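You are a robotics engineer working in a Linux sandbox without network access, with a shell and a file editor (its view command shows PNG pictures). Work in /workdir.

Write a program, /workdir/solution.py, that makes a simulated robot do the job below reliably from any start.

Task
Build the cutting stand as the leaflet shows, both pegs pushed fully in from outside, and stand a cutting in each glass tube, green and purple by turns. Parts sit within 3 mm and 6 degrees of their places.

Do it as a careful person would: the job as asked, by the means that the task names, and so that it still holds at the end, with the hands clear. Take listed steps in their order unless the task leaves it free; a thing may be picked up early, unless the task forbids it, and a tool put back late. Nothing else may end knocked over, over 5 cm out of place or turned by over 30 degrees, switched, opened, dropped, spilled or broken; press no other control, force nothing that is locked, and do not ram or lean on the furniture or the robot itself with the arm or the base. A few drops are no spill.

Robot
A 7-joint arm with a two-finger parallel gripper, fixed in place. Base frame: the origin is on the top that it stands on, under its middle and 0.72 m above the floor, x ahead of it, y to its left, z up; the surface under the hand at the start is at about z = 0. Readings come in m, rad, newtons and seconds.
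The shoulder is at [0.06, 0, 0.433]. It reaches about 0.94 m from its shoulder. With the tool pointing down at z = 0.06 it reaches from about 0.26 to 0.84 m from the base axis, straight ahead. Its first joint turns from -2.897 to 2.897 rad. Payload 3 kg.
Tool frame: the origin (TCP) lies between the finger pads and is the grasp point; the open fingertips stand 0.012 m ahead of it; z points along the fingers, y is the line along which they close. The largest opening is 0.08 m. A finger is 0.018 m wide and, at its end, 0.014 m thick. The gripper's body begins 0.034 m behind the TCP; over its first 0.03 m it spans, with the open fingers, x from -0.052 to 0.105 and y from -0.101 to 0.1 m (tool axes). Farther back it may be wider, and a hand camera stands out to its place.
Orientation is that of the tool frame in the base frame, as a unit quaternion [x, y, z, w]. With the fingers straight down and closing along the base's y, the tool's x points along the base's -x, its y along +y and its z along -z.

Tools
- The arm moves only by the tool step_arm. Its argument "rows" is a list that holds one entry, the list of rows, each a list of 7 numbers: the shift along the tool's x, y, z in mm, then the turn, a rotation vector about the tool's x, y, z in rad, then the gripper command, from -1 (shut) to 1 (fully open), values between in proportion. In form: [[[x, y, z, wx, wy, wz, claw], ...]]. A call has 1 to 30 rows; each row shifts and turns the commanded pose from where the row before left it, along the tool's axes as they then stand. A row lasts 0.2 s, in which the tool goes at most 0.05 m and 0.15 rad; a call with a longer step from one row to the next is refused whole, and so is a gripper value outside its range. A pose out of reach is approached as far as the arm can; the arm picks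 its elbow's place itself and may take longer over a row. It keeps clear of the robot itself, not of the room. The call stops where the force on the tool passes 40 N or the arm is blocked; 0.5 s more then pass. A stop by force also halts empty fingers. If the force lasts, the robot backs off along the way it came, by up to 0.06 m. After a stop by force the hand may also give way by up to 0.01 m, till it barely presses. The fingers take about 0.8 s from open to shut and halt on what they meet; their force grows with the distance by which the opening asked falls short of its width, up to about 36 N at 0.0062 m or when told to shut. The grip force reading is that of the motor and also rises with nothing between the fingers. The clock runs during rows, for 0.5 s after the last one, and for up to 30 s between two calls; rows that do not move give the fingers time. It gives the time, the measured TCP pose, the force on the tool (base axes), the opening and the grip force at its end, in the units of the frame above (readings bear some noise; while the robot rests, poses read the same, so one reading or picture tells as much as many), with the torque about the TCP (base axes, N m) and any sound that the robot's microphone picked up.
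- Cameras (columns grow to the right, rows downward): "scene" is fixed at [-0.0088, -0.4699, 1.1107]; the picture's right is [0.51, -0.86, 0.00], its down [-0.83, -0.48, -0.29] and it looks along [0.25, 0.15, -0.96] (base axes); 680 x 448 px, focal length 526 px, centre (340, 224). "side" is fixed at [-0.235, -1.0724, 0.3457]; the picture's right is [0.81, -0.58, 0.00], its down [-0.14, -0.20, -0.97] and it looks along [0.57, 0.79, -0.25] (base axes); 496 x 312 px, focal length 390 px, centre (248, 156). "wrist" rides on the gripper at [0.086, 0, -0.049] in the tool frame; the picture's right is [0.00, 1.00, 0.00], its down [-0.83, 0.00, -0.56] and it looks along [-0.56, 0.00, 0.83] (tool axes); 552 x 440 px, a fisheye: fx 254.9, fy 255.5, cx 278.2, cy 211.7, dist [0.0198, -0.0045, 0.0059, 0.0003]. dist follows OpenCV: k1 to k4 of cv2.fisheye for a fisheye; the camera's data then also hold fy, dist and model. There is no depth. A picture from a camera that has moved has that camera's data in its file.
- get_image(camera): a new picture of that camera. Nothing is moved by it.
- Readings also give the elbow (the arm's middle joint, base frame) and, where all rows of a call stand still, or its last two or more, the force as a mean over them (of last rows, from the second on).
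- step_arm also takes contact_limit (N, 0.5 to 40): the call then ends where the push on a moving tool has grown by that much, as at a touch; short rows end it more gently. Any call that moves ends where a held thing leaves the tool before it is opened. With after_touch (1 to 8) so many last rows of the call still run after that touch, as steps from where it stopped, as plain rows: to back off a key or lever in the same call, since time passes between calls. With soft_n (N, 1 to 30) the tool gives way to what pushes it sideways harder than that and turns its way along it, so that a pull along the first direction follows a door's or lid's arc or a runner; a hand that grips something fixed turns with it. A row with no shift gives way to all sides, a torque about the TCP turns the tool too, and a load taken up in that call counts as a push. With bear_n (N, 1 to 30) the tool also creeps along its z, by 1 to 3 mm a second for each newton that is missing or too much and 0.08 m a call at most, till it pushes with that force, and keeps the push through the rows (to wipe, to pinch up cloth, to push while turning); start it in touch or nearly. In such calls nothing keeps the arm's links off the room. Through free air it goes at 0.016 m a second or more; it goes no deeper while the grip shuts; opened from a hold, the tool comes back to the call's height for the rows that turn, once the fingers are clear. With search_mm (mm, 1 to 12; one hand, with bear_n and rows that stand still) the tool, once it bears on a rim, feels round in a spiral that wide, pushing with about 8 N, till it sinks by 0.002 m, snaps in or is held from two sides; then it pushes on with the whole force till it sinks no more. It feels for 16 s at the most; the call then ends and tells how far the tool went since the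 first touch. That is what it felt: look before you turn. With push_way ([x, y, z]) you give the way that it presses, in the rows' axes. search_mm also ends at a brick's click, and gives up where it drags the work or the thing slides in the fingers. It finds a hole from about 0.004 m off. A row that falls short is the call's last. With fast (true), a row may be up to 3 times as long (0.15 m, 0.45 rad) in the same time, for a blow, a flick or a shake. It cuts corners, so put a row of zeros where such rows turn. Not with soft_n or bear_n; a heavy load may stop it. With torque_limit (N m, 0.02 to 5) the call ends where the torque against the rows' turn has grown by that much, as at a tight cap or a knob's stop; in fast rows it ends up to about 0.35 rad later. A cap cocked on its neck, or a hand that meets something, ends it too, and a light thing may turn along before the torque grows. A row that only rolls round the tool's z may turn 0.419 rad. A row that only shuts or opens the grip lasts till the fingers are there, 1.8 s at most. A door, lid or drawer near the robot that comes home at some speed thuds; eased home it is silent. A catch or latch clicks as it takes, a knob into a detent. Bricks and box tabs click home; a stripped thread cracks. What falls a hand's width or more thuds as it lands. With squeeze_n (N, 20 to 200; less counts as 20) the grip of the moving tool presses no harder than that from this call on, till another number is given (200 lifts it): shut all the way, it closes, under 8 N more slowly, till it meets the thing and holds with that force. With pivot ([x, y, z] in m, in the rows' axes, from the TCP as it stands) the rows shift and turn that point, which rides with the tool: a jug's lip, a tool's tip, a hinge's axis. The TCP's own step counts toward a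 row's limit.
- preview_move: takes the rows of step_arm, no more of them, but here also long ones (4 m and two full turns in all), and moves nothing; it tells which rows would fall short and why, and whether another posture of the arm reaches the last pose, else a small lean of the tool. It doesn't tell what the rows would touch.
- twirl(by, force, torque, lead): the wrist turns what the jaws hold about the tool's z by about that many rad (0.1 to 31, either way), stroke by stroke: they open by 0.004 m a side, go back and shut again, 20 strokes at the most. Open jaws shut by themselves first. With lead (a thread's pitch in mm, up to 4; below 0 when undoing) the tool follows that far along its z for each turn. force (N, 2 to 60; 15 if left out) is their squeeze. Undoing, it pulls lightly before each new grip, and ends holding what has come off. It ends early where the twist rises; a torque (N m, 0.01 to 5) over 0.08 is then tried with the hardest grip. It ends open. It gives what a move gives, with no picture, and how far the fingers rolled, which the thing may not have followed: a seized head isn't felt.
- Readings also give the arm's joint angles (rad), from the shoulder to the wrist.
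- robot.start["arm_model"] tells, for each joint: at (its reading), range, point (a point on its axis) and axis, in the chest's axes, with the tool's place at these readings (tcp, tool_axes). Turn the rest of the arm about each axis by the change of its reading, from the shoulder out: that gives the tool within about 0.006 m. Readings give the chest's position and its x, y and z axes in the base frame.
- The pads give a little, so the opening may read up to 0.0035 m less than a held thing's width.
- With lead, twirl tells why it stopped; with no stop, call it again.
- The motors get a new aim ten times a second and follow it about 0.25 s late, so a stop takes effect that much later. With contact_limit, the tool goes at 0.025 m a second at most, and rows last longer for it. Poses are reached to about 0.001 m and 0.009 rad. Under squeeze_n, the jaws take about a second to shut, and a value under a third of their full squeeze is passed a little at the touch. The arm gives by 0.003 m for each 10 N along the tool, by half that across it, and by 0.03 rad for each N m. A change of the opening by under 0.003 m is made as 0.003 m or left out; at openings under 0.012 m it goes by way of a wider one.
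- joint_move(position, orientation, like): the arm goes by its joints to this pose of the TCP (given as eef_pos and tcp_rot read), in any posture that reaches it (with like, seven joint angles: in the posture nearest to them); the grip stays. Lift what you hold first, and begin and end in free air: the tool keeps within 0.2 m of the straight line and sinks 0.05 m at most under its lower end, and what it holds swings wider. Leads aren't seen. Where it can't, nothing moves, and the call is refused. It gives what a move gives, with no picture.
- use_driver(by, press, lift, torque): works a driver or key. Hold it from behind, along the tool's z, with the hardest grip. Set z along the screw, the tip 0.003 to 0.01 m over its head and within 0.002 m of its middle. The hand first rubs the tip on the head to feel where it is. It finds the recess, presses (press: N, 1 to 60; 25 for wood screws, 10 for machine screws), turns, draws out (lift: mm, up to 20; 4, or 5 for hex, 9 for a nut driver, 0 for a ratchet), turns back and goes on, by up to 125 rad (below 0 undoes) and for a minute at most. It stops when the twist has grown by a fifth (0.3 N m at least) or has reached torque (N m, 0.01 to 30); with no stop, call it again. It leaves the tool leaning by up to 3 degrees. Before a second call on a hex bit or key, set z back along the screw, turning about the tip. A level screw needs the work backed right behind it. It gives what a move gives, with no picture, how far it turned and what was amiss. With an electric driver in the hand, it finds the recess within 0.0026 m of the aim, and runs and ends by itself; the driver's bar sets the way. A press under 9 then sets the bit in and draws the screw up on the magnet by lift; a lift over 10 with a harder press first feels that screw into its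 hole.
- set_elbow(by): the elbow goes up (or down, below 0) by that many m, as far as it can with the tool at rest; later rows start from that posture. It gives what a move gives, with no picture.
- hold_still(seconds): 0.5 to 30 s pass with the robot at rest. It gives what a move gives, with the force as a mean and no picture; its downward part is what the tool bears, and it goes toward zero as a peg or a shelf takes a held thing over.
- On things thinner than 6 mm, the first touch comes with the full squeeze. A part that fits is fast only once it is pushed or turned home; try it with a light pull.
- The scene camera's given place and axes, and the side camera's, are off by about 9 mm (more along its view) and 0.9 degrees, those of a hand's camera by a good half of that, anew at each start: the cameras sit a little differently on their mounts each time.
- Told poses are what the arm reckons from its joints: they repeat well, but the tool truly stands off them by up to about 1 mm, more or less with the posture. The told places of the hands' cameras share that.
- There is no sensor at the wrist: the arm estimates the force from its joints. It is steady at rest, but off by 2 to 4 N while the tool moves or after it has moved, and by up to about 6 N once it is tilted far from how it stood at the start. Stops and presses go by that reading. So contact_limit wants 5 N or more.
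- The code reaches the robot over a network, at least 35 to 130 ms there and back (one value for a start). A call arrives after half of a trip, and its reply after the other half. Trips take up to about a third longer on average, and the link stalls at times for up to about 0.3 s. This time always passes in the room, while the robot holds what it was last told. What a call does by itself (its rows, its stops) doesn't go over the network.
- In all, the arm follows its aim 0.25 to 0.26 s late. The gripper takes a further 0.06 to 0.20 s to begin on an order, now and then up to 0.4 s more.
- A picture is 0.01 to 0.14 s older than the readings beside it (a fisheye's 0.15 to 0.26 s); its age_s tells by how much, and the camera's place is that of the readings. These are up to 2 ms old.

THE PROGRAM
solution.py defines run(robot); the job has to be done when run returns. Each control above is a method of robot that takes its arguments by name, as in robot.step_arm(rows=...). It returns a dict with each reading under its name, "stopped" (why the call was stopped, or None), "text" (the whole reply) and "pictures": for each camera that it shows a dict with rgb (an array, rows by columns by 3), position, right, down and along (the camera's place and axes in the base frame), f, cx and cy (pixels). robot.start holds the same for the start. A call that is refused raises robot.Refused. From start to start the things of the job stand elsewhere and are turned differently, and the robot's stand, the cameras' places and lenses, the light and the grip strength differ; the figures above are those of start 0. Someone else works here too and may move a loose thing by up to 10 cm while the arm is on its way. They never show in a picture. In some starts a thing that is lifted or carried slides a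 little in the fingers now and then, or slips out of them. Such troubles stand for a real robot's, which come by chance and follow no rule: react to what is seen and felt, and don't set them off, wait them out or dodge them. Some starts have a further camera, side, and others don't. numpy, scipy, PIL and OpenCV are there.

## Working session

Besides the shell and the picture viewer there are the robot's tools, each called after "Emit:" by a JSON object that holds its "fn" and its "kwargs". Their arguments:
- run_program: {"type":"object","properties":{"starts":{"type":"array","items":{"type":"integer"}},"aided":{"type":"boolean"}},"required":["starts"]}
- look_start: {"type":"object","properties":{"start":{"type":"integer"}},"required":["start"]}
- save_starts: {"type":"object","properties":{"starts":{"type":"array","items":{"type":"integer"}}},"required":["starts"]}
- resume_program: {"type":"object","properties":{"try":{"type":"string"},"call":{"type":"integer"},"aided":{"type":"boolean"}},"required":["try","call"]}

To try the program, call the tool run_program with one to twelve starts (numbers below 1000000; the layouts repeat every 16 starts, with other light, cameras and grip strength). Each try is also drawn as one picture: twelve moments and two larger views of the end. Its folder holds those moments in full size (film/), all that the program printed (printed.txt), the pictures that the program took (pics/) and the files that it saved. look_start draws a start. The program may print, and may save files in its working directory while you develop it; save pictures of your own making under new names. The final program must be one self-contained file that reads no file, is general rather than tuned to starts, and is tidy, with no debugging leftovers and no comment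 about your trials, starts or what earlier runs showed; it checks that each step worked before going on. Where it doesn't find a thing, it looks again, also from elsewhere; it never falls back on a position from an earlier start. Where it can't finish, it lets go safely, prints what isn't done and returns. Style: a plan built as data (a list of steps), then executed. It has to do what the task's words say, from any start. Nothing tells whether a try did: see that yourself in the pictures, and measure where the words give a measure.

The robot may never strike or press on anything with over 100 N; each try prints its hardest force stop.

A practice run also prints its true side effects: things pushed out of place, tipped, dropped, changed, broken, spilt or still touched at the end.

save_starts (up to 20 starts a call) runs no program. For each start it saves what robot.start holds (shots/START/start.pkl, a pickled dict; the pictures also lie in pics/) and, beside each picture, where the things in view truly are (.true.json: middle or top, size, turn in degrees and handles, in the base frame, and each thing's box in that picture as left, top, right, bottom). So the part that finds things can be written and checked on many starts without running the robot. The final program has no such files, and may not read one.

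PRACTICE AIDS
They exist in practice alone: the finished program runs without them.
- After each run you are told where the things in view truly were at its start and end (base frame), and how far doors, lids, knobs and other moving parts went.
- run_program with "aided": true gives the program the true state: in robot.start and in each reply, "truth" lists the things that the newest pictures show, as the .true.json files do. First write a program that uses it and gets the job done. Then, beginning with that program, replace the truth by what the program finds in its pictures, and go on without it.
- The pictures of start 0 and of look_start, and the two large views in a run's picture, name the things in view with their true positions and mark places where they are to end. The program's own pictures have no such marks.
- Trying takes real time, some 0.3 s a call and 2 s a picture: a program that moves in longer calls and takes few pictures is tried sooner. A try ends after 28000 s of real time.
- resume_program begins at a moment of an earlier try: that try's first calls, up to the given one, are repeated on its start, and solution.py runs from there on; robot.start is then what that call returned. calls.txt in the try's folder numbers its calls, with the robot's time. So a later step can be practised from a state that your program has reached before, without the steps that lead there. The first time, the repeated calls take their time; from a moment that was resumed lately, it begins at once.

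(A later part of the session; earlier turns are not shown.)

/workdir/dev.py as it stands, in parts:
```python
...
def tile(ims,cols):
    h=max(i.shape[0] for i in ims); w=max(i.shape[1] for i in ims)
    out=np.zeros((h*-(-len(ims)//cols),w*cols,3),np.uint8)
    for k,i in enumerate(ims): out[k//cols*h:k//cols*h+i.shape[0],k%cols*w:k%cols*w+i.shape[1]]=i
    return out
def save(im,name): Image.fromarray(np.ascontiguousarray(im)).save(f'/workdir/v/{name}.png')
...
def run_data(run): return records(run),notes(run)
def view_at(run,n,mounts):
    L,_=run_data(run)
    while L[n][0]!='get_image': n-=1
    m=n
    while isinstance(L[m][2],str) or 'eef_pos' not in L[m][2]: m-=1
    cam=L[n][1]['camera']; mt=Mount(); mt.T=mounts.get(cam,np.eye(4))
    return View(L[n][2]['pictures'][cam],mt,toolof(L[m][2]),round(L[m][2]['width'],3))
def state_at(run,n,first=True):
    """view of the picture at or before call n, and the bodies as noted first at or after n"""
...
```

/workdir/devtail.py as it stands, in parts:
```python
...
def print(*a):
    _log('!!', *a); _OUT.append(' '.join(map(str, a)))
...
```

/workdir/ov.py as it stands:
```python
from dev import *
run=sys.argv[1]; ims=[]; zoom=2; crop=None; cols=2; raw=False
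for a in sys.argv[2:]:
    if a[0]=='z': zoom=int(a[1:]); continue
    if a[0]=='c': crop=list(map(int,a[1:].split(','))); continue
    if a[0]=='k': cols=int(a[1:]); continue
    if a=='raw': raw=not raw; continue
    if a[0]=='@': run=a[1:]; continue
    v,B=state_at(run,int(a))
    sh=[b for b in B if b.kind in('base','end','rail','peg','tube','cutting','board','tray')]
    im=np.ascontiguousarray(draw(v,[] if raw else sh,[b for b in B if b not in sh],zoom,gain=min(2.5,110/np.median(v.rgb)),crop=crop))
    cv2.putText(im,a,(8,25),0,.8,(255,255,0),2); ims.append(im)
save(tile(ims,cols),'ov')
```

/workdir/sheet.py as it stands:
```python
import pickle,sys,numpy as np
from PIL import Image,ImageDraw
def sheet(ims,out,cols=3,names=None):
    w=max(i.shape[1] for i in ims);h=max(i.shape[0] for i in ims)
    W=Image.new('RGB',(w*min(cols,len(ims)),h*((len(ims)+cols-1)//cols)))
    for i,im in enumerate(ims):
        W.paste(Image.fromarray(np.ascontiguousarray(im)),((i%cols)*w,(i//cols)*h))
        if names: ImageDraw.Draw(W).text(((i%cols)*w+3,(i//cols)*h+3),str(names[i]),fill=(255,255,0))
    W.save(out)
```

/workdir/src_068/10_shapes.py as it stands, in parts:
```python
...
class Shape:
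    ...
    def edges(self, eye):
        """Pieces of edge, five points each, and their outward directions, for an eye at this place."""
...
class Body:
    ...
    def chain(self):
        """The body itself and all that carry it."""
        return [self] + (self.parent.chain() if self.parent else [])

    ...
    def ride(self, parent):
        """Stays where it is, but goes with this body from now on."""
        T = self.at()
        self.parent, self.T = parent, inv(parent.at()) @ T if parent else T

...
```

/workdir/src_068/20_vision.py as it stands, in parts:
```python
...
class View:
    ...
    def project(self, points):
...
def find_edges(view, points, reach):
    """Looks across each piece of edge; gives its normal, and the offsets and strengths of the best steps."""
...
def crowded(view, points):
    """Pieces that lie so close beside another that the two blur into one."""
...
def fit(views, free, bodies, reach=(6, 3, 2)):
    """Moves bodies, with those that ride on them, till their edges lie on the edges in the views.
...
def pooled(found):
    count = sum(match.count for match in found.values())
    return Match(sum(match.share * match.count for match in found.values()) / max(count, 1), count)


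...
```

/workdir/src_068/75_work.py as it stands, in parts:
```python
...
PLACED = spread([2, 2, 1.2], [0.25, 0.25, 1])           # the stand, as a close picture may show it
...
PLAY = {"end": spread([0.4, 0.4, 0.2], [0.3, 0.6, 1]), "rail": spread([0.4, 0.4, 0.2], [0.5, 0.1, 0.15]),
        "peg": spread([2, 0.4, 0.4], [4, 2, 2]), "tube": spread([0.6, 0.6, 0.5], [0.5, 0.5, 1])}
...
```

```bash
cd /workdir && cat dev.py | head -80; ./py ov.py 068_start30003 359 386 389 392 z2 k2; ls -t *.png | head -3
```

```text
import glob,pickle,sys,json,time
_src=''.join(open(f).read() for f in sorted(glob.glob('/workdir/src/*.py')))
exec(compile(_src,'solution_dev','exec'))
from sheet import sheet
from PIL import Image
np.set_printoptions(precision=3,suppress=True,linewidth=170)
def draw(view,bodies,others=(),zoom=2,gain=1.0,flip=True,crop=None):
    im=cv2.resize(np.clip(view.rgb*gain,0,255).astype(np.uint8),None,fx=zoom,fy=zoom,interpolation=cv2.INTER_CUBIC)
    for b in bodies:
        P=view.edges(b,list(bodies)+list(others))
        held=b.chain()[-1].name=='hand'
        if getattr(b,'colour',None) is not None:
            P=np.array([[0,0,z] for z in range(0,158,6)]+[[0,y,132] for y in (-34,-22,-10,10,22,34)])*MM
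            P=np.repeat(carry(b.at(view.tool),P)[:,None],5,1)
        if not len(P): continue
        uv=(view.project(P)+.5)*zoom-.5
        for u in uv[:,2]:
            if np.abs(u).max()<1e4: cv2.circle(im,tuple(int(x*16) for x in u),12 if zoom>1 else 6,(255,0,0) if held or getattr(b,'colour',None) else (0,255,0),-1,cv2.LINE_AA,4)
    if crop is not None: im=im[crop[1]*zoom:crop[3]*zoom,crop[0]*zoom:crop[2]*zoom]
    return im[::-1,::-1] if flip and view.dist is not None else im
def toolof(o):
    T=pose(o['eef_pos']); T[:3,:3]=Rotation.from_quat(o['tcp_rot']).as_matrix(); return T
def P(x,y,z,yaw): return pose([x,y,z],[0,0,yaw*DEG])
def show(T): return np.concatenate([T[:3,3]*1000,Rotation.from_matrix(T[:3,:3]).as_euler('xyz',degrees=True)]).round(2)
def orth(view,T,xr,yr,res,grid=10,gain=1.0):
    """plane z=0 of pose T; ranges in mm; y up"""
    from PIL import ImageDraw
    xs=np.arange(xr[0],xr[1],res);ys=np.arange(yr[1],yr[0],-res)
    X,Y=np.meshgrid(xs,ys)
    uv=view.project(carry(T,np.stack([X,Y,0*X],-1)*MM)).astype(np.float32)
    im=np.clip(cv2.remap(view.rgb,uv[...,0],uv[...,1],cv2.INTER_CUBIC)*gain,0,255).astype(np.uint8)
    if grid:
        I=Image.fromarray(im);D=ImageDraw.Draw(I,'RGBA')
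        for x in np.arange(np.ceil(xr[0]/grid)*grid,xr[1],grid):
            c=(x-xr[0])/res; D.line([(c,0),(c,len(ys))],fill=(0,255,255,45)); D.text((c+1,0),f'{x:.0f}',fill=(255,255,0))
        for y in np.arange(np.ceil(yr[0]/grid)*grid,yr[1],grid):
            c=(yr[1]-y)/res; D.line([(0,c),(len(xs),c)],fill=(0,255,255,45)); D.text((0,c),f'{y:.0f}',fill=(255,255,0))
        im=np.array(I)
    return im
def true_bodies(s):
    from util import truth
    t=truth(s); g=lambda n:[x for x in t if x['name']==n]
    out={}
    b=g('cutting stand base')[0]; out['base']=Body('base',base_shape(),P(*b['centre'][:2],.022,b['yaw']))
    lo=np.array(g('lower rail')[0]['centre']); 
    if g('top rail'): y=unit((np.array(g('top rail')[0]['centre'])-lo)*[1,1,0])
    else: y=unit((lo-np.array(b['centre']))*[1,1,0])
    yw=g('lower rail')[0]['yaw']
    if heading((yw+90)*DEG)@y<0: yw+=180
    T=P(lo[0],lo[1],0,yw); out['tray']=Body('tray',tray_shape(),T)
    out['low']=Body('low',rail_shape(40.6),T@pose([0,0,.02])); out['top']=Body('top',rail_shape(28.8),T@pose([0,.087,.02]))
    for k,x in enumerate((5,85)): out[f'end{k}']=Body('end',end_shape(),T@P(x*MM,-.09,.026,90))
    for k,x in enumerate((-112,-67)): out[f'peg{k}']=Body('peg',peg_shape(),T@P(x*MM,-.0926,.015,90))
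    tb=np.array([x['centre'] for x in g('glass tube')]); c=tb.mean(0); x=unit(tb[-1]-tb[0])
    if x@(c-lo)<0: x=-x
    T=frame([c[0],c[1],0],EZ,x); out['board']=Body('board',board_shape(),T)
    for k in range(5):
        out[f'tube{k}']=Body('tube',tube_shape(),T@pose([(k-2)*.05,0,.008]))
    return out
def records(run):
    f=open(sorted(glob.glob(f'/workdir/runs/{run}*/rec.pkl'))[0],'rb'); out=[]
    while True:
        try: out.append(pickle.load(f))
        except Exception: return out
class EndOfReplay(BaseException): pass
class Replay:
    class Refused(Exception): pass
    def __init__(s,run,stop=None):
        s.L=records(run); s.start=s.L[0][2]; s.n=0; s.stop=stop
    def __getattr__(s,name):
        def call(**kw):
            s.n+=1
            if s.n>=len(s.L) or (s.stop and s.n>s.stop): raise EndOfReplay()
            n,k,o=s.L[s.n]
            if n!=name: print('DIVERGED at',s.n,n,name); raise EndOfReplay()
            if isinstance(o,str): raise s.Refused(o)
            return o
        return call
RUNS={0:'005_start0',7:'005_start7',**{s:f'006_start{s}' for s in (1,2,3,4,5,6,8)},**{s:f'007_start{s}' for s in range(9,16)}}
class PicArm(Arm):Traceback (most recent call last):
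  File "/workdir/ov.py", line 9, in <module>
    v,B=state_at(run,int(a))
        ~~~~~~~~^^^^^^^^^^^^
  File "/workdir/dev.py", line 139, in state_at
    if b.par and b.par!='hand': b.ride([x for x in B if x.name==b.par][0])
                                       ~~~~~~~~~~~~~~~~~~~~~~~~~~~~~~~^^^
IndexError: list index out of range
ls: cannot access '*.png': No such file or directory
```

```bash
cd /workdir && sed -n 80,170p dev.py
```

```text
class PicArm(Arm):
    """plays back only the pictures of a run"""
    def __init__(s,run):
        s.L=records(run)
        class R: start=s.L[0][2]; Refused=Trouble
        Arm.__init__(s,R)
        s.pics={c:[o for n,k,o in s.L[1:] if n=='get_image' and k['camera']==c] for c in ('wrist','scene')}
        s.prev={id(o):p for (_,_,p),(n,k,o) in zip(s.L,s.L[1:])}
    def glide(s,*a,**k): return True
    def look(s,camera='wrist'):
        o=s.pics[camera].pop(0); r=o
        while 'eef_pos' not in r: r=s.prev[id(r)]
        s._note(r); v=s._view(camera,o['pictures'][camera]); s.hand.T=v.tool; return v
class PicBench(Bench):
    def look_at(s,*a,**k): return s.arm.look()
def surveyed(s):
    """bench with saved survey result and the survey's views"""
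    b=PicBench(PicArm(RUNS[s])); a=b.arm
    T,M=pickle.load(open(f'/workdir/v/survey{s}.pkl','rb'))
    for n in T: getattr(b,n).T=T[n]
    for k in M: a.mounts[k].T=M[k]
    for x in (b.board,b.tray,b.base): b.bodies+=b.group(x)
    b.bodies+=[b.leaflet,b.counter]; b.counter.ride(None)
    views=[a.look() for _ in range(len(a.pics['wrist']))]
    a.look('scene'); views.append(a.look('scene'))
    return b,views
def tile(ims,cols):
    h=max(i.shape[0] for i in ims); w=max(i.shape[1] for i in ims)
    out=np.zeros((h*-(-len(ims)//cols),w*cols,3),np.uint8)
    for k,i in enumerate(ims): out[k//cols*h:k//cols*h+i.shape[0],k%cols*w:k%cols*w+i.shape[1]]=i
    return out
def save(im,name): Image.fromarray(np.ascontiguousarray(im)).save(f'/workdir/v/{name}.png')
def note(*a): pass
SHAPES={'table':table_shape,'mounting':mounting_shape,'board':board_shape,'tray':tray_shape,'base':base_shape,'leaflet':leaflet_shape,'counter':counter_shape,
 'lower rail':lambda:rail_shape(40.6),'top rail':lambda:rail_shape(28.8),'end':end_shape,'peg':peg_shape,'tube':tube_shape,'green cutting':cutting_shape,'purple cutting':cutting_shape}
def notes(run):
    f=open(sorted(glob.glob(f'/workdir/runs/{run}*/notes.pkl'))[0],'rb'); out=[]
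    while True:
        try: out.append(pickle.load(f))
        except Exception: return out
@functools.lru_cache(2)
def run_data(run): return records(run),notes(run)
def view_at(run,n,mounts):
    L,_=run_data(run)
    while L[n][0]!='get_image': n-=1
    m=n
    while isinstance(L[m][2],str) or 'eef_pos' not in L[m][2]: m-=1
    cam=L[n][1]['camera']; mt=Mount(); mt.T=mounts.get(cam,np.eye(4))
    return View(L[n][2]['pictures'][cam],mt,toolof(L[m][2]),round(L[m][2]['width'],3))
def state_at(run,n,first=True):
    """view of the picture at or before call n, and the bodies as noted first at or after n"""
    L,N=run_data(run); c=[x for x in N if x[0]>=n]; st=c[0][2] if first else [x for x in c if x[0]==c[0][0]][-1][2]
    v=view_at(run,n,st['mounts']); hand=Body('hand',None,v.tool); B=[]
    for name,kind,col,W,T,par in st['bodies']:
        if name not in SHAPES: continue
        b=Body(name,SHAPES[name](),W,kind=kind,colour=col); b.par=par
        if par=='hand': b.parent=hand; b.T=T
        B.append(b)
    for b in B:
        if b.par and b.par!='hand': b.ride([x for x in B if x.name==b.par][0])
    return v,B
```

```bash
cd /workdir && sed -i "s/    for b in B:\n        if b.par/XX/" dev.py && python - <<'E'
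s=open('/workdir/dev.py').read()
s=s.replace("if b.par and b.par!='hand': b.ride([x for x in B if x.name==b.par][0])","if b.par and b.par!='hand': b.ride(([x for x in B if x.name==b.par] or [None])[0])")
open('/workdir/dev.py','w').write(s)
E
cat > hm.py <<'E'
# hit / miss overlay: ./py hm.py RUN n n ...
from dev import *
run=sys.argv[1]; ims=[]; zoom=2; crop=None; cols=2
for a in sys.argv[2:]:
    if a[0]=='z': zoom=int(a[1:]); continue
    if a[0]=='c': crop=list(map(int,a[1:].split(','))); continue
    if a[0]=='k': cols=int(a[1:]); continue
    if a[0]=='@': run=a[1:]; continue
    v,B=state_at(run,int(a))
    base=[b for b in B if b.name=='base'][0]
    group=[b for b in B if base in b.chain()]
    riders=[(b,b.T,PLAY[b.kind]) for b in group if b.kind in PLAY]
    found=fit([v],[(base,base.T,PLACED)]+riders,B,(4,3,2,2))
    print(a,[(b.name,round(m.share,2),m.count) for b,m in found.items() if m.count],pooled(found))
    im=np.ascontiguousarray(cv2.resize(np.clip(v.rgb*min(2.5,110/np.median(v.rgb)),0,255).astype(np.uint8),None,fx=zoom,fy=zoom,interpolation=cv2.INTER_CUBIC))
    for b in group+[b for b in B if b.par=='hand']:
        P=v.edges(b,B)
        if not len(P): continue
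        n,where,st=find_edges(v,P,2); hit=(st*(np.abs(where)<1)).max(1); cr=crowded(v,P)
        for u,h,c in zip((v.project(P[:,2])+.5)*zoom-.5,hit,cr):
            cv2.circle(im,tuple(int(x*16) for x in u),10 if c else 20,(0,255,0) if h>.5 else (255,0,0),-1,cv2.LINE_AA,4)
    if crop: im=im[crop[1]*zoom:crop[3]*zoom,crop[0]*zoom:crop[2]*zoom]
    im=np.ascontiguousarray(im[::-1,::-1]); cv2.putText(im,a,(8,25),0,.8,(255,255,0),2); ims.append(im)
save(tile(ims,cols),'ov')
E
./py hm.py 068_start30003 359 386 389 392
```

```text
359 [('tube', 0.62, 11), ('tube', 0.24, 12), ('tube', 0.2, 12), ('tube', 0.44, 11), ('lower rail', 0.27, 28), ('top rail', 0.72, 145), ('end', 0.26, 27), ('end', 0.68, 11), ('peg', 0.55, 12), ('peg', 0.29, 11), ('base', 0.39, 96)] Match(share=0.5059678088041847, count=376)
386 [('tube', 0.28, 19), ('base', 0.05, 17), ('lower rail', 0.29, 23), ('top rail', 0.66, 147), ('end', 0.69, 27), ('peg', 0.39, 10), ('peg', 0.28, 26), ('tube', 0.59, 33), ('tube', 0.52, 11), ('tube', 0.39, 11), ('tube', 0.46, 32)] Match(share=0.5149251375455538, count=356)Traceback (most recent call last):
  File "/workdir/hm.py", line 10, in <module>
    base=[b for b in B if b.name=='base'][0]
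         ~~~~~~~~~~~~~~~~~~~~~~~~~~~~~~~~^^^
IndexError: list index out of range
```

View /workdir/v/ov.png

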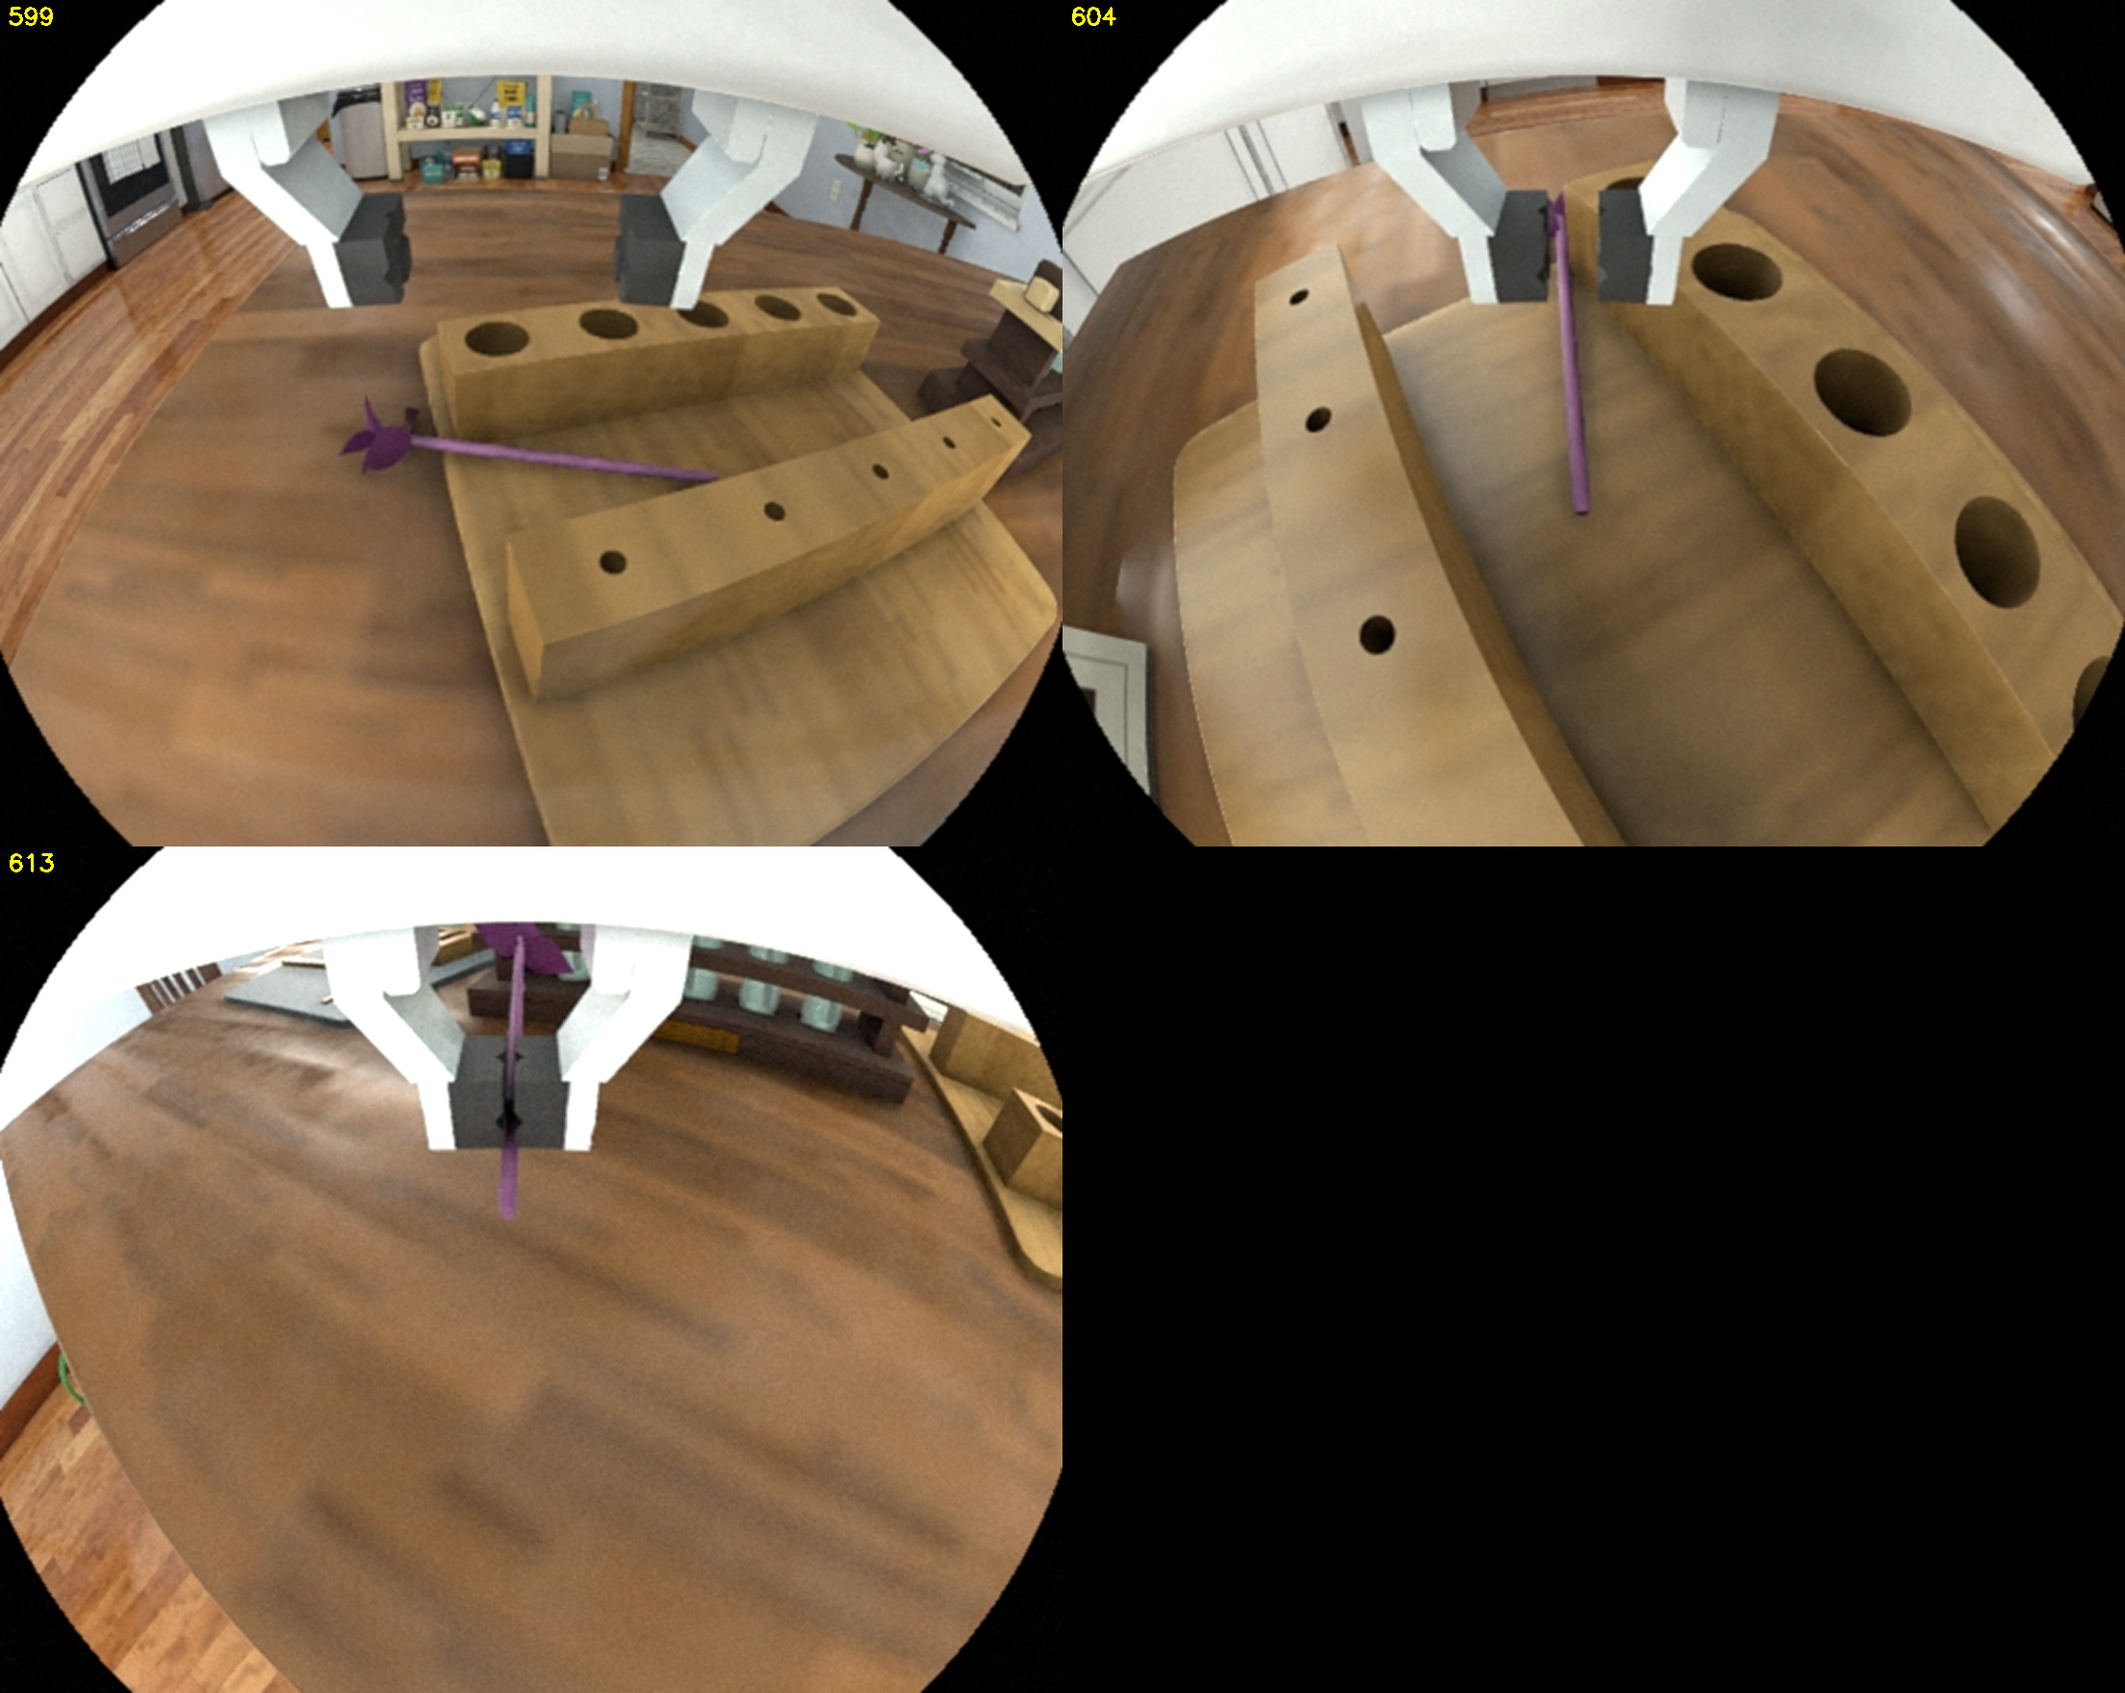

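```bash
cd /workdir && python - <<'E'
s=open('/workdir/hm.py').read()
s=s.replace("""    v,B=state_at(run,int(a))
""","""    m=int(a)
    while True:
        _,B=state_at(run,m)
        if any(b.name=='base' for b in B): break
        m-=1
    v=view_at(run,int(a),run_data(run)[1][-1][2]['mounts'])
""")
open('/workdir/hm.py','w').write(s)
E
./py hm.py 068_start30003 359 386 389 392 c60,0,500,400
```

```text
359 [('tube', 0.62, 11), ('tube', 0.24, 12), ('tube', 0.2, 12), ('tube', 0.44, 11), ('lower rail', 0.27, 28), ('top rail', 0.72, 145), ('end', 0.26, 27), ('end', 0.68, 11), ('peg', 0.55, 12), ('peg', 0.29, 11), ('base', 0.39, 96)] Match(share=0.5059678088041847, count=376)
386 [('tube', 0.28, 19), ('base', 0.05, 17), ('lower rail', 0.29, 23), ('top rail', 0.66, 147), ('end', 0.69, 27), ('peg', 0.39, 10), ('peg', 0.28, 26), ('tube', 0.59, 33), ('tube', 0.52, 11), ('tube', 0.39, 11), ('tube', 0.46, 32)] Match(share=0.5149251375455538, count=356)
389 [('tube', 0.62, 6), ('base', 0.46, 104), ('lower rail', 0.2, 35), ('top rail', 0.95, 152), ('end', 0.86, 24), ('end', 0.88, 24), ('peg', 0.88, 13), ('peg', 0.79, 16), ('tube', 0.44, 3), ('tube', 0.59, 11), ('tube', 0.28, 3), ('tube', 0.61, 9)] Match(share=0.7089602430799359, count=400)
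392 [('tube', 0.67, 11), ('base', 0.62, 57), ('lower rail', 0.69, 64), ('top rail', 0.8, 192), ('end', 0.76, 41), ('end', 0.71, 12), ('peg', 0.71, 16), ('tube', 0.53, 19), ('tube', 0.75, 11), ('tube', 0.44, 12), ('tube', 0.73, 12)] Match(share=0.7255840692150333, count=447)
```

View /workdir/v/ov.png

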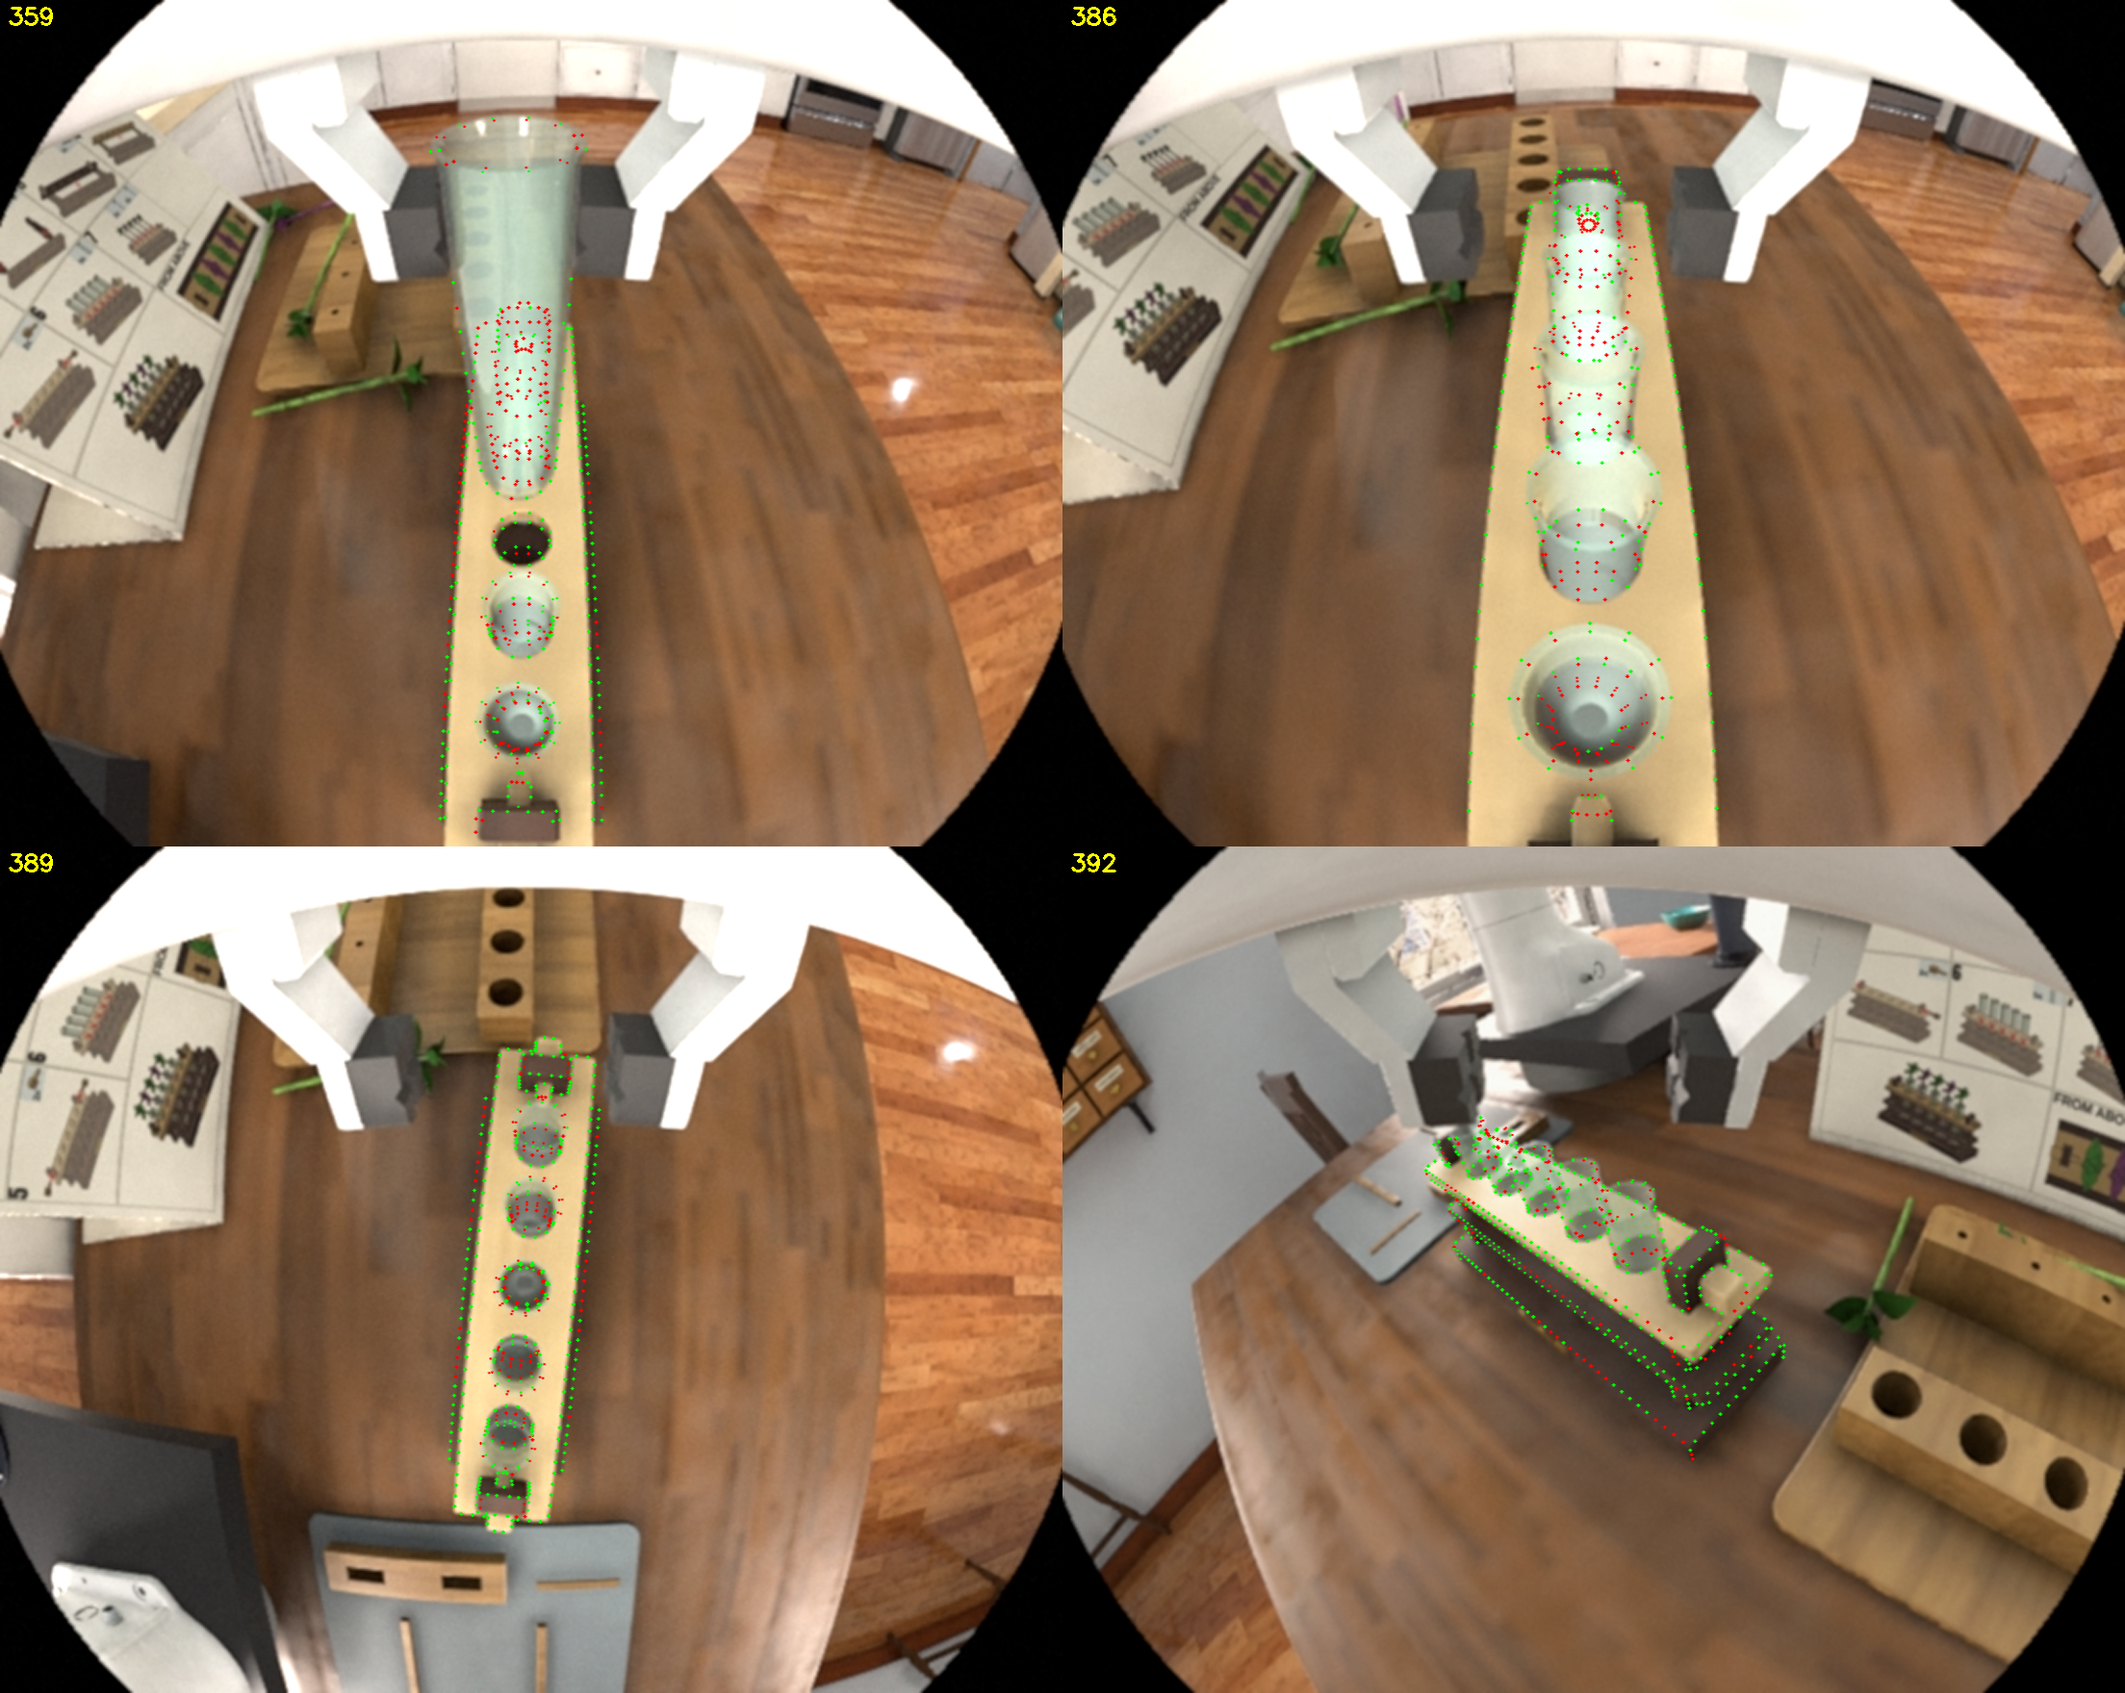

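```bash
cd /workdir && ./py hm.py 068_start30004 282 286 292 296 c130,100,430,400 z3; sed -n 185,214p runs/068_start30004/log.txt | cut -c1-160; grep -n "def tube_shape" -A22 src/10_shapes.py; sed -n 1,110p src/10_shapes.py
```

```text
282 [('tube', 0.42, 11), ('tube', 0.35, 12), ('lower rail', 0.58, 16), ('top rail', 0.82, 157), ('end', 0.64, 30), ('end', 0.82, 22), ('peg', 0.49, 10), ('peg', 0.37, 9), ('base', 0.77, 50)] Match(share=0.729114212977139, count=317)
286 [('tube', 0.37, 11), ('tube', 0.32, 10), ('lower rail', 0.3, 16), ('top rail', 0.76, 151), ('end', 0.4, 14), ('end', 0.69, 16), ('peg', 0.43, 12), ('peg', 0.27, 17), ('base', 0.75, 48)] Match(share=0.640438733560466, count=295)
292 [('tube', 0.41, 12), ('tube', 0.5, 13), ('lower rail', 0.5, 25), ('top rail', 0.47, 121), ('end', 0.5, 24), ('peg', 0.11, 4), ('peg', 0.32, 26), ('base', 0.44, 42)] Match(share=0.4531728423398424, count=267)
296 [('tube', 0.69, 12), ('tube', 0.62, 12), ('lower rail', 0.78, 104), ('top rail', 0.91, 160), ('end', 0.9, 26), ('peg', 0.94, 14), ('base', 0.73, 63)] Match(share=0.8312239413168411, count=391)
[236]     held 0.69 43 [ 0.08  0.14 -0.29  0.01 -0.05 -0.15]
[236]     stand 0.74 231 False [333.48 341.09  21.99  -0.03  -0.03  99.79] lean -0.0
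[238]       land [ 1.32 -0.38]
[239]       land [-0.38 -1.07]
[240]       land [-0.09  0.88]
[241]     held 0.75 43 [ 0.16  0.11 -0.28  0.   -0.06 -0.15]
[241]     stand 0.77 228 False [333.4  341.33  21.93  -0.01  -0.01  99.8 ] lean 0.0
[241]   before [-0.44  0.67  0.15]
  [242] STOP row 2 touch F=[-0.2, 0.8, 1.0]
[242]   short 73.24866453063308
  [243] STOP row 2: it sank and bears again, or is held from two sides; the commanded pose is now the measured one F=[-1.3, 1.0, 0.7]
[243]   short 30.462596003416337
  [244] STOP row 2: it sank and bears again, or is held from two sides; the commanded pose is now the measured one F=[-0.5, -1.0, 1.5]
[244]   short -1.9455560455357221
[247]     stand 0.71 237 False [333.65 342.32  22.05   0.12  -0.02  99.82] lean -0.0
[247]   sight tube Match(share=0.5252158000673119, count=22) [-0.18 -0.16  0.06  0.07 -0.16 -0.  ]
[251]     stand 0.84 416 False [333.84 341.84  21.92  -0.     0.11 100.05] lean 0.0
[251]   sight tube Match(share=0.626704786424384, count=26) [-0.13 -0.    0.17  0.01 -0.08  0.  ]
[251] === step tube 2 in the stand t 420.6 cpu 47
[251] take tube True (np.float64(0.0), array([   0.,    0.,  102., -180.,    0., -135.]))
[255] recognise tube Match(share=0.7037526875127499, count=343) [-0.16 -0.27  0.69 -0.04 -0.01 -0.01]
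[258] width 0.025 squeeze 24.3 off [-0.08 -0.15  0.39  0.15  0.06 -0.16]
[264]     held 0.74 43 [ 0.22  0.13 -0.31 -0.07 -0.11  0.17]
[264]     stand 0.69 299 False [333.91 342.    22.1    0.01  -0.05  99.78] lean -0.0
[266]       land [0.56 0.21]
[267]     held 0.81 43 [ 0.44  0.12 -0.31 -0.04 -0.12  0.17]
[267]     stand 0.69 277 False [333.76 342.1   21.82  -0.01  -0.01  99.78] lean 0.0
[267]   before [-0.09 -0.03  0.69]
  [268] STOP row 9 touch F=[-1.9, 0.0, 0.2]
[268]   short -0.1140361294918596
199:def tube_shape():
200-    """Origin in the middle of the bottom, z up."""
201-    s = Shape(opaque=False).rod([0, 0, 10], [0, 0, TUBE_LENGTH - 5], TUBE_RADIUS).foot(TUBE_RADIUS, 10)
202-    s.ring([0, 0, TUBE_LENGTH], 13.5, 1, 1).ring([0, 0, TUBE_LENGTH], 12, -1, 1)
203-    return s.solid([-TUBE_RADIUS, -TUBE_RADIUS, 0], [TUBE_RADIUS, TUBE_RADIUS, TUBE_LENGTH])
204-
205-
206-def cutting_shape():
207-    """Origin at the cut end, z along the stem, y along the wide pair of leaves."""
208-    s = Shape(opaque=False).solid([-STEM_RADIUS, -STEM_RADIUS, 0], [STEM_RADIUS, STEM_RADIUS, LEAF_AT])
209-    s.solid([-10, -22, LEAF_AT], [10, 22, LEAF_AT + 12]).solid([-4, -34, LEAF_AT + 5], [4, 34, LEAF_AT + 12])
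210-    return s.solid([-16, -10, LEAF_AT + 13], [16, 10, STEM_LENGTH])
211-
212-
213-def sheet_shape(half, low, high):
214-    """A flat sheet with rounded corners."""
215-    s = Shape(10.0).solid([-half, low, 0], [half, high, SHEET])
216-    for y, side in ((low, -1), (high, 1)):
217-        s.line([15 - half, y, SHEET], [half - 15, y, SHEET], [0, side, 1])
218-        s.line([side * half, low + 15, SHEET], [side * half, high - 15, SHEET], [side, 0, 1])
219-    return s
220-
221-


# ---------------------------------------------------------------- shapes of the things

class Shape:
    """Solid blocks, and the edges that show in a picture. Sizes are given in mm."""

    SAMPLES = np.linspace(-0.4, 0.4, 5)

    def __init__(self, piece=7.0, opaque=True):
        self.piece, self.opaque = piece, opaque
        self.points = np.zeros((0, 5, 3))
        self.outward = np.zeros((0, 3))
        self.blocks, self.bores, self.rods, self.feet = [], [], [], []

    def _add(self, points, outward):
        self.points = np.concatenate([self.points, points * MM])
        self.outward = np.concatenate([self.outward, np.broadcast_to(unit(outward), (len(points), 3))])

    def _shares(self, length, least=1):
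        count = max(least, int(round(length / self.piece)))
        return (np.arange(count)[:, None] + 0.5 + self.SAMPLES) / count

    def line(self, a, b, outward):
        a, b = np.array(a, float), np.array(b, float)
        trim = unit(b - a) * min(1.0, 0.1 * np.linalg.norm(b - a))
        a, b = a + trim, b - trim
        self._add(a + self._shares(np.linalg.norm(b - a))[..., None] * (b - a), outward)
        return self

    def ring(self, centre, radius, radial, axial, axis=2):
        """A circle round an axis; its edge faces outward by these shares of the radius and of the axis."""
        angle = 2 * np.pi * self._shares(2 * np.pi * radius, 12)
        spoke = np.roll(np.stack([0 * angle, np.cos(angle), np.sin(angle)], -1), axis, -1)
        self._add(np.array(centre) + radius * spoke, radial * spoke[:, 2] + axial * np.eye(3)[axis])
        return self

    def oblong(self, centre, half, axis, radial, axial):
        """A rectangle square to an axis."""
        axes = np.eye(3)
        for i, j in itertools.permutations([k for k in range(3) if k != axis]):
            for side in (-1, 1):
                middle = np.array(centre) + side * half[i] * axes[i]
                self.line(middle - half[j] * axes[j], middle + half[j] * axes[j],
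                          radial * side * axes[i] + axial * axes[axis])
        return self

    def solid(self, low, high):
        low, high = np.array(low) * MM, np.array(high) * MM
        self.blocks.append(np.concatenate([(low + high) / 2, (high - low) / 2]))
        return self

    def box(self, low, high, foot=True):
        """A block with its edges; foot tells whether the lower ones are among them."""
        low, high = np.array(low, float), np.array(high, float)
        centre, half = (low + high) / 2, (high - low) / 2
        for side in (1, -1) if foot else (1,):
            self.oblong(centre + side * half[2] * EZ, half, 2, 1, side)
        for sx, sy in itertools.product((-1, 1), repeat=2):
            corner = centre + half * [sx, sy, 0]
            self.line(corner - half[2] * EZ, corner + half[2] * EZ, [sx, sy, 0])
        return self.solid(low, high)

    def bore(self, centre, half, axis, is_round, sides=(-1, 1)):
        """A hole in the last block."""
        centre = np.array(centre, float)
        for side in sides:
            mouth = centre + side * half[axis] * np.eye(3)[axis]
            if is_round:
                self.ring(mouth, half[0], -1, side)
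            else:
                self.oblong(mouth, half, axis, -1, side)
        self.bores.append((len(self.blocks) - 1, centre * MM, np.array(half) * MM, is_round))
        return self

    def rod(self, a, b, radius, facing=(0, 0, 0)):
        """A cylinder, or the quarter of one that faces this way, of which the outlines show."""
        a, b = np.array(a, float), np.array(b, float)
        spine = a + self._shares(np.linalg.norm(b - a))[..., None] * (b - a)
        self.rods.append((spine * MM, unit(b - a), radius * MM, unit(facing)))
        return self

    def cushion(self, centre, half, fillet):
        """A block with rounded edges."""
        centre, core = np.array(centre), np.array(half) - fillet
        for axis, *sides in itertools.product(range(3), (-1, 1), (-1, 1)):
            facing, along = np.roll([0, *sides], axis), np.eye(3)[axis]
            self.rod(centre + core * (facing - along), centre + core * (facing + along), fillet, facing)
        return self.solid(centre - core - 0.7 * fillet, centre + core + 0.7 * fillet)

    def foot(self, radius, fillet):
        """The rounded lower end of a cylinder that stands on the origin."""
        self.feet.append((np.pi * self._shares(np.pi * radius, 8)[..., None], radius * MM, fillet * MM))
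        return self

    def radius(self):
        return max(np.linalg.norm(np.abs(block[:3]) + block[3:]) for block in self.blocks)

    def edges(self, eye):
        """Pieces of edge, five points each, and their outward directions, for an eye at this place."""
        points, outward = [self.points], [self.outward]
        for spine, axis, radius, facing in self.rods:
            away = eye - spine[0, 0]
            away = away - axis * (away @ axis)
            share = min(radius / np.linalg.norm(away), 0.99)
            for side in (-1, 1):
                normal = share * unit(away) + side * np.sqrt(1 - share ** 2) * np.cross(axis, unit(away))
                if (normal - 0.68 * facing) @ facing >= 0:
                    points.append(spine + radius * normal)
                    outward.append(np.tile(normal, (len(spine), 1)))
```

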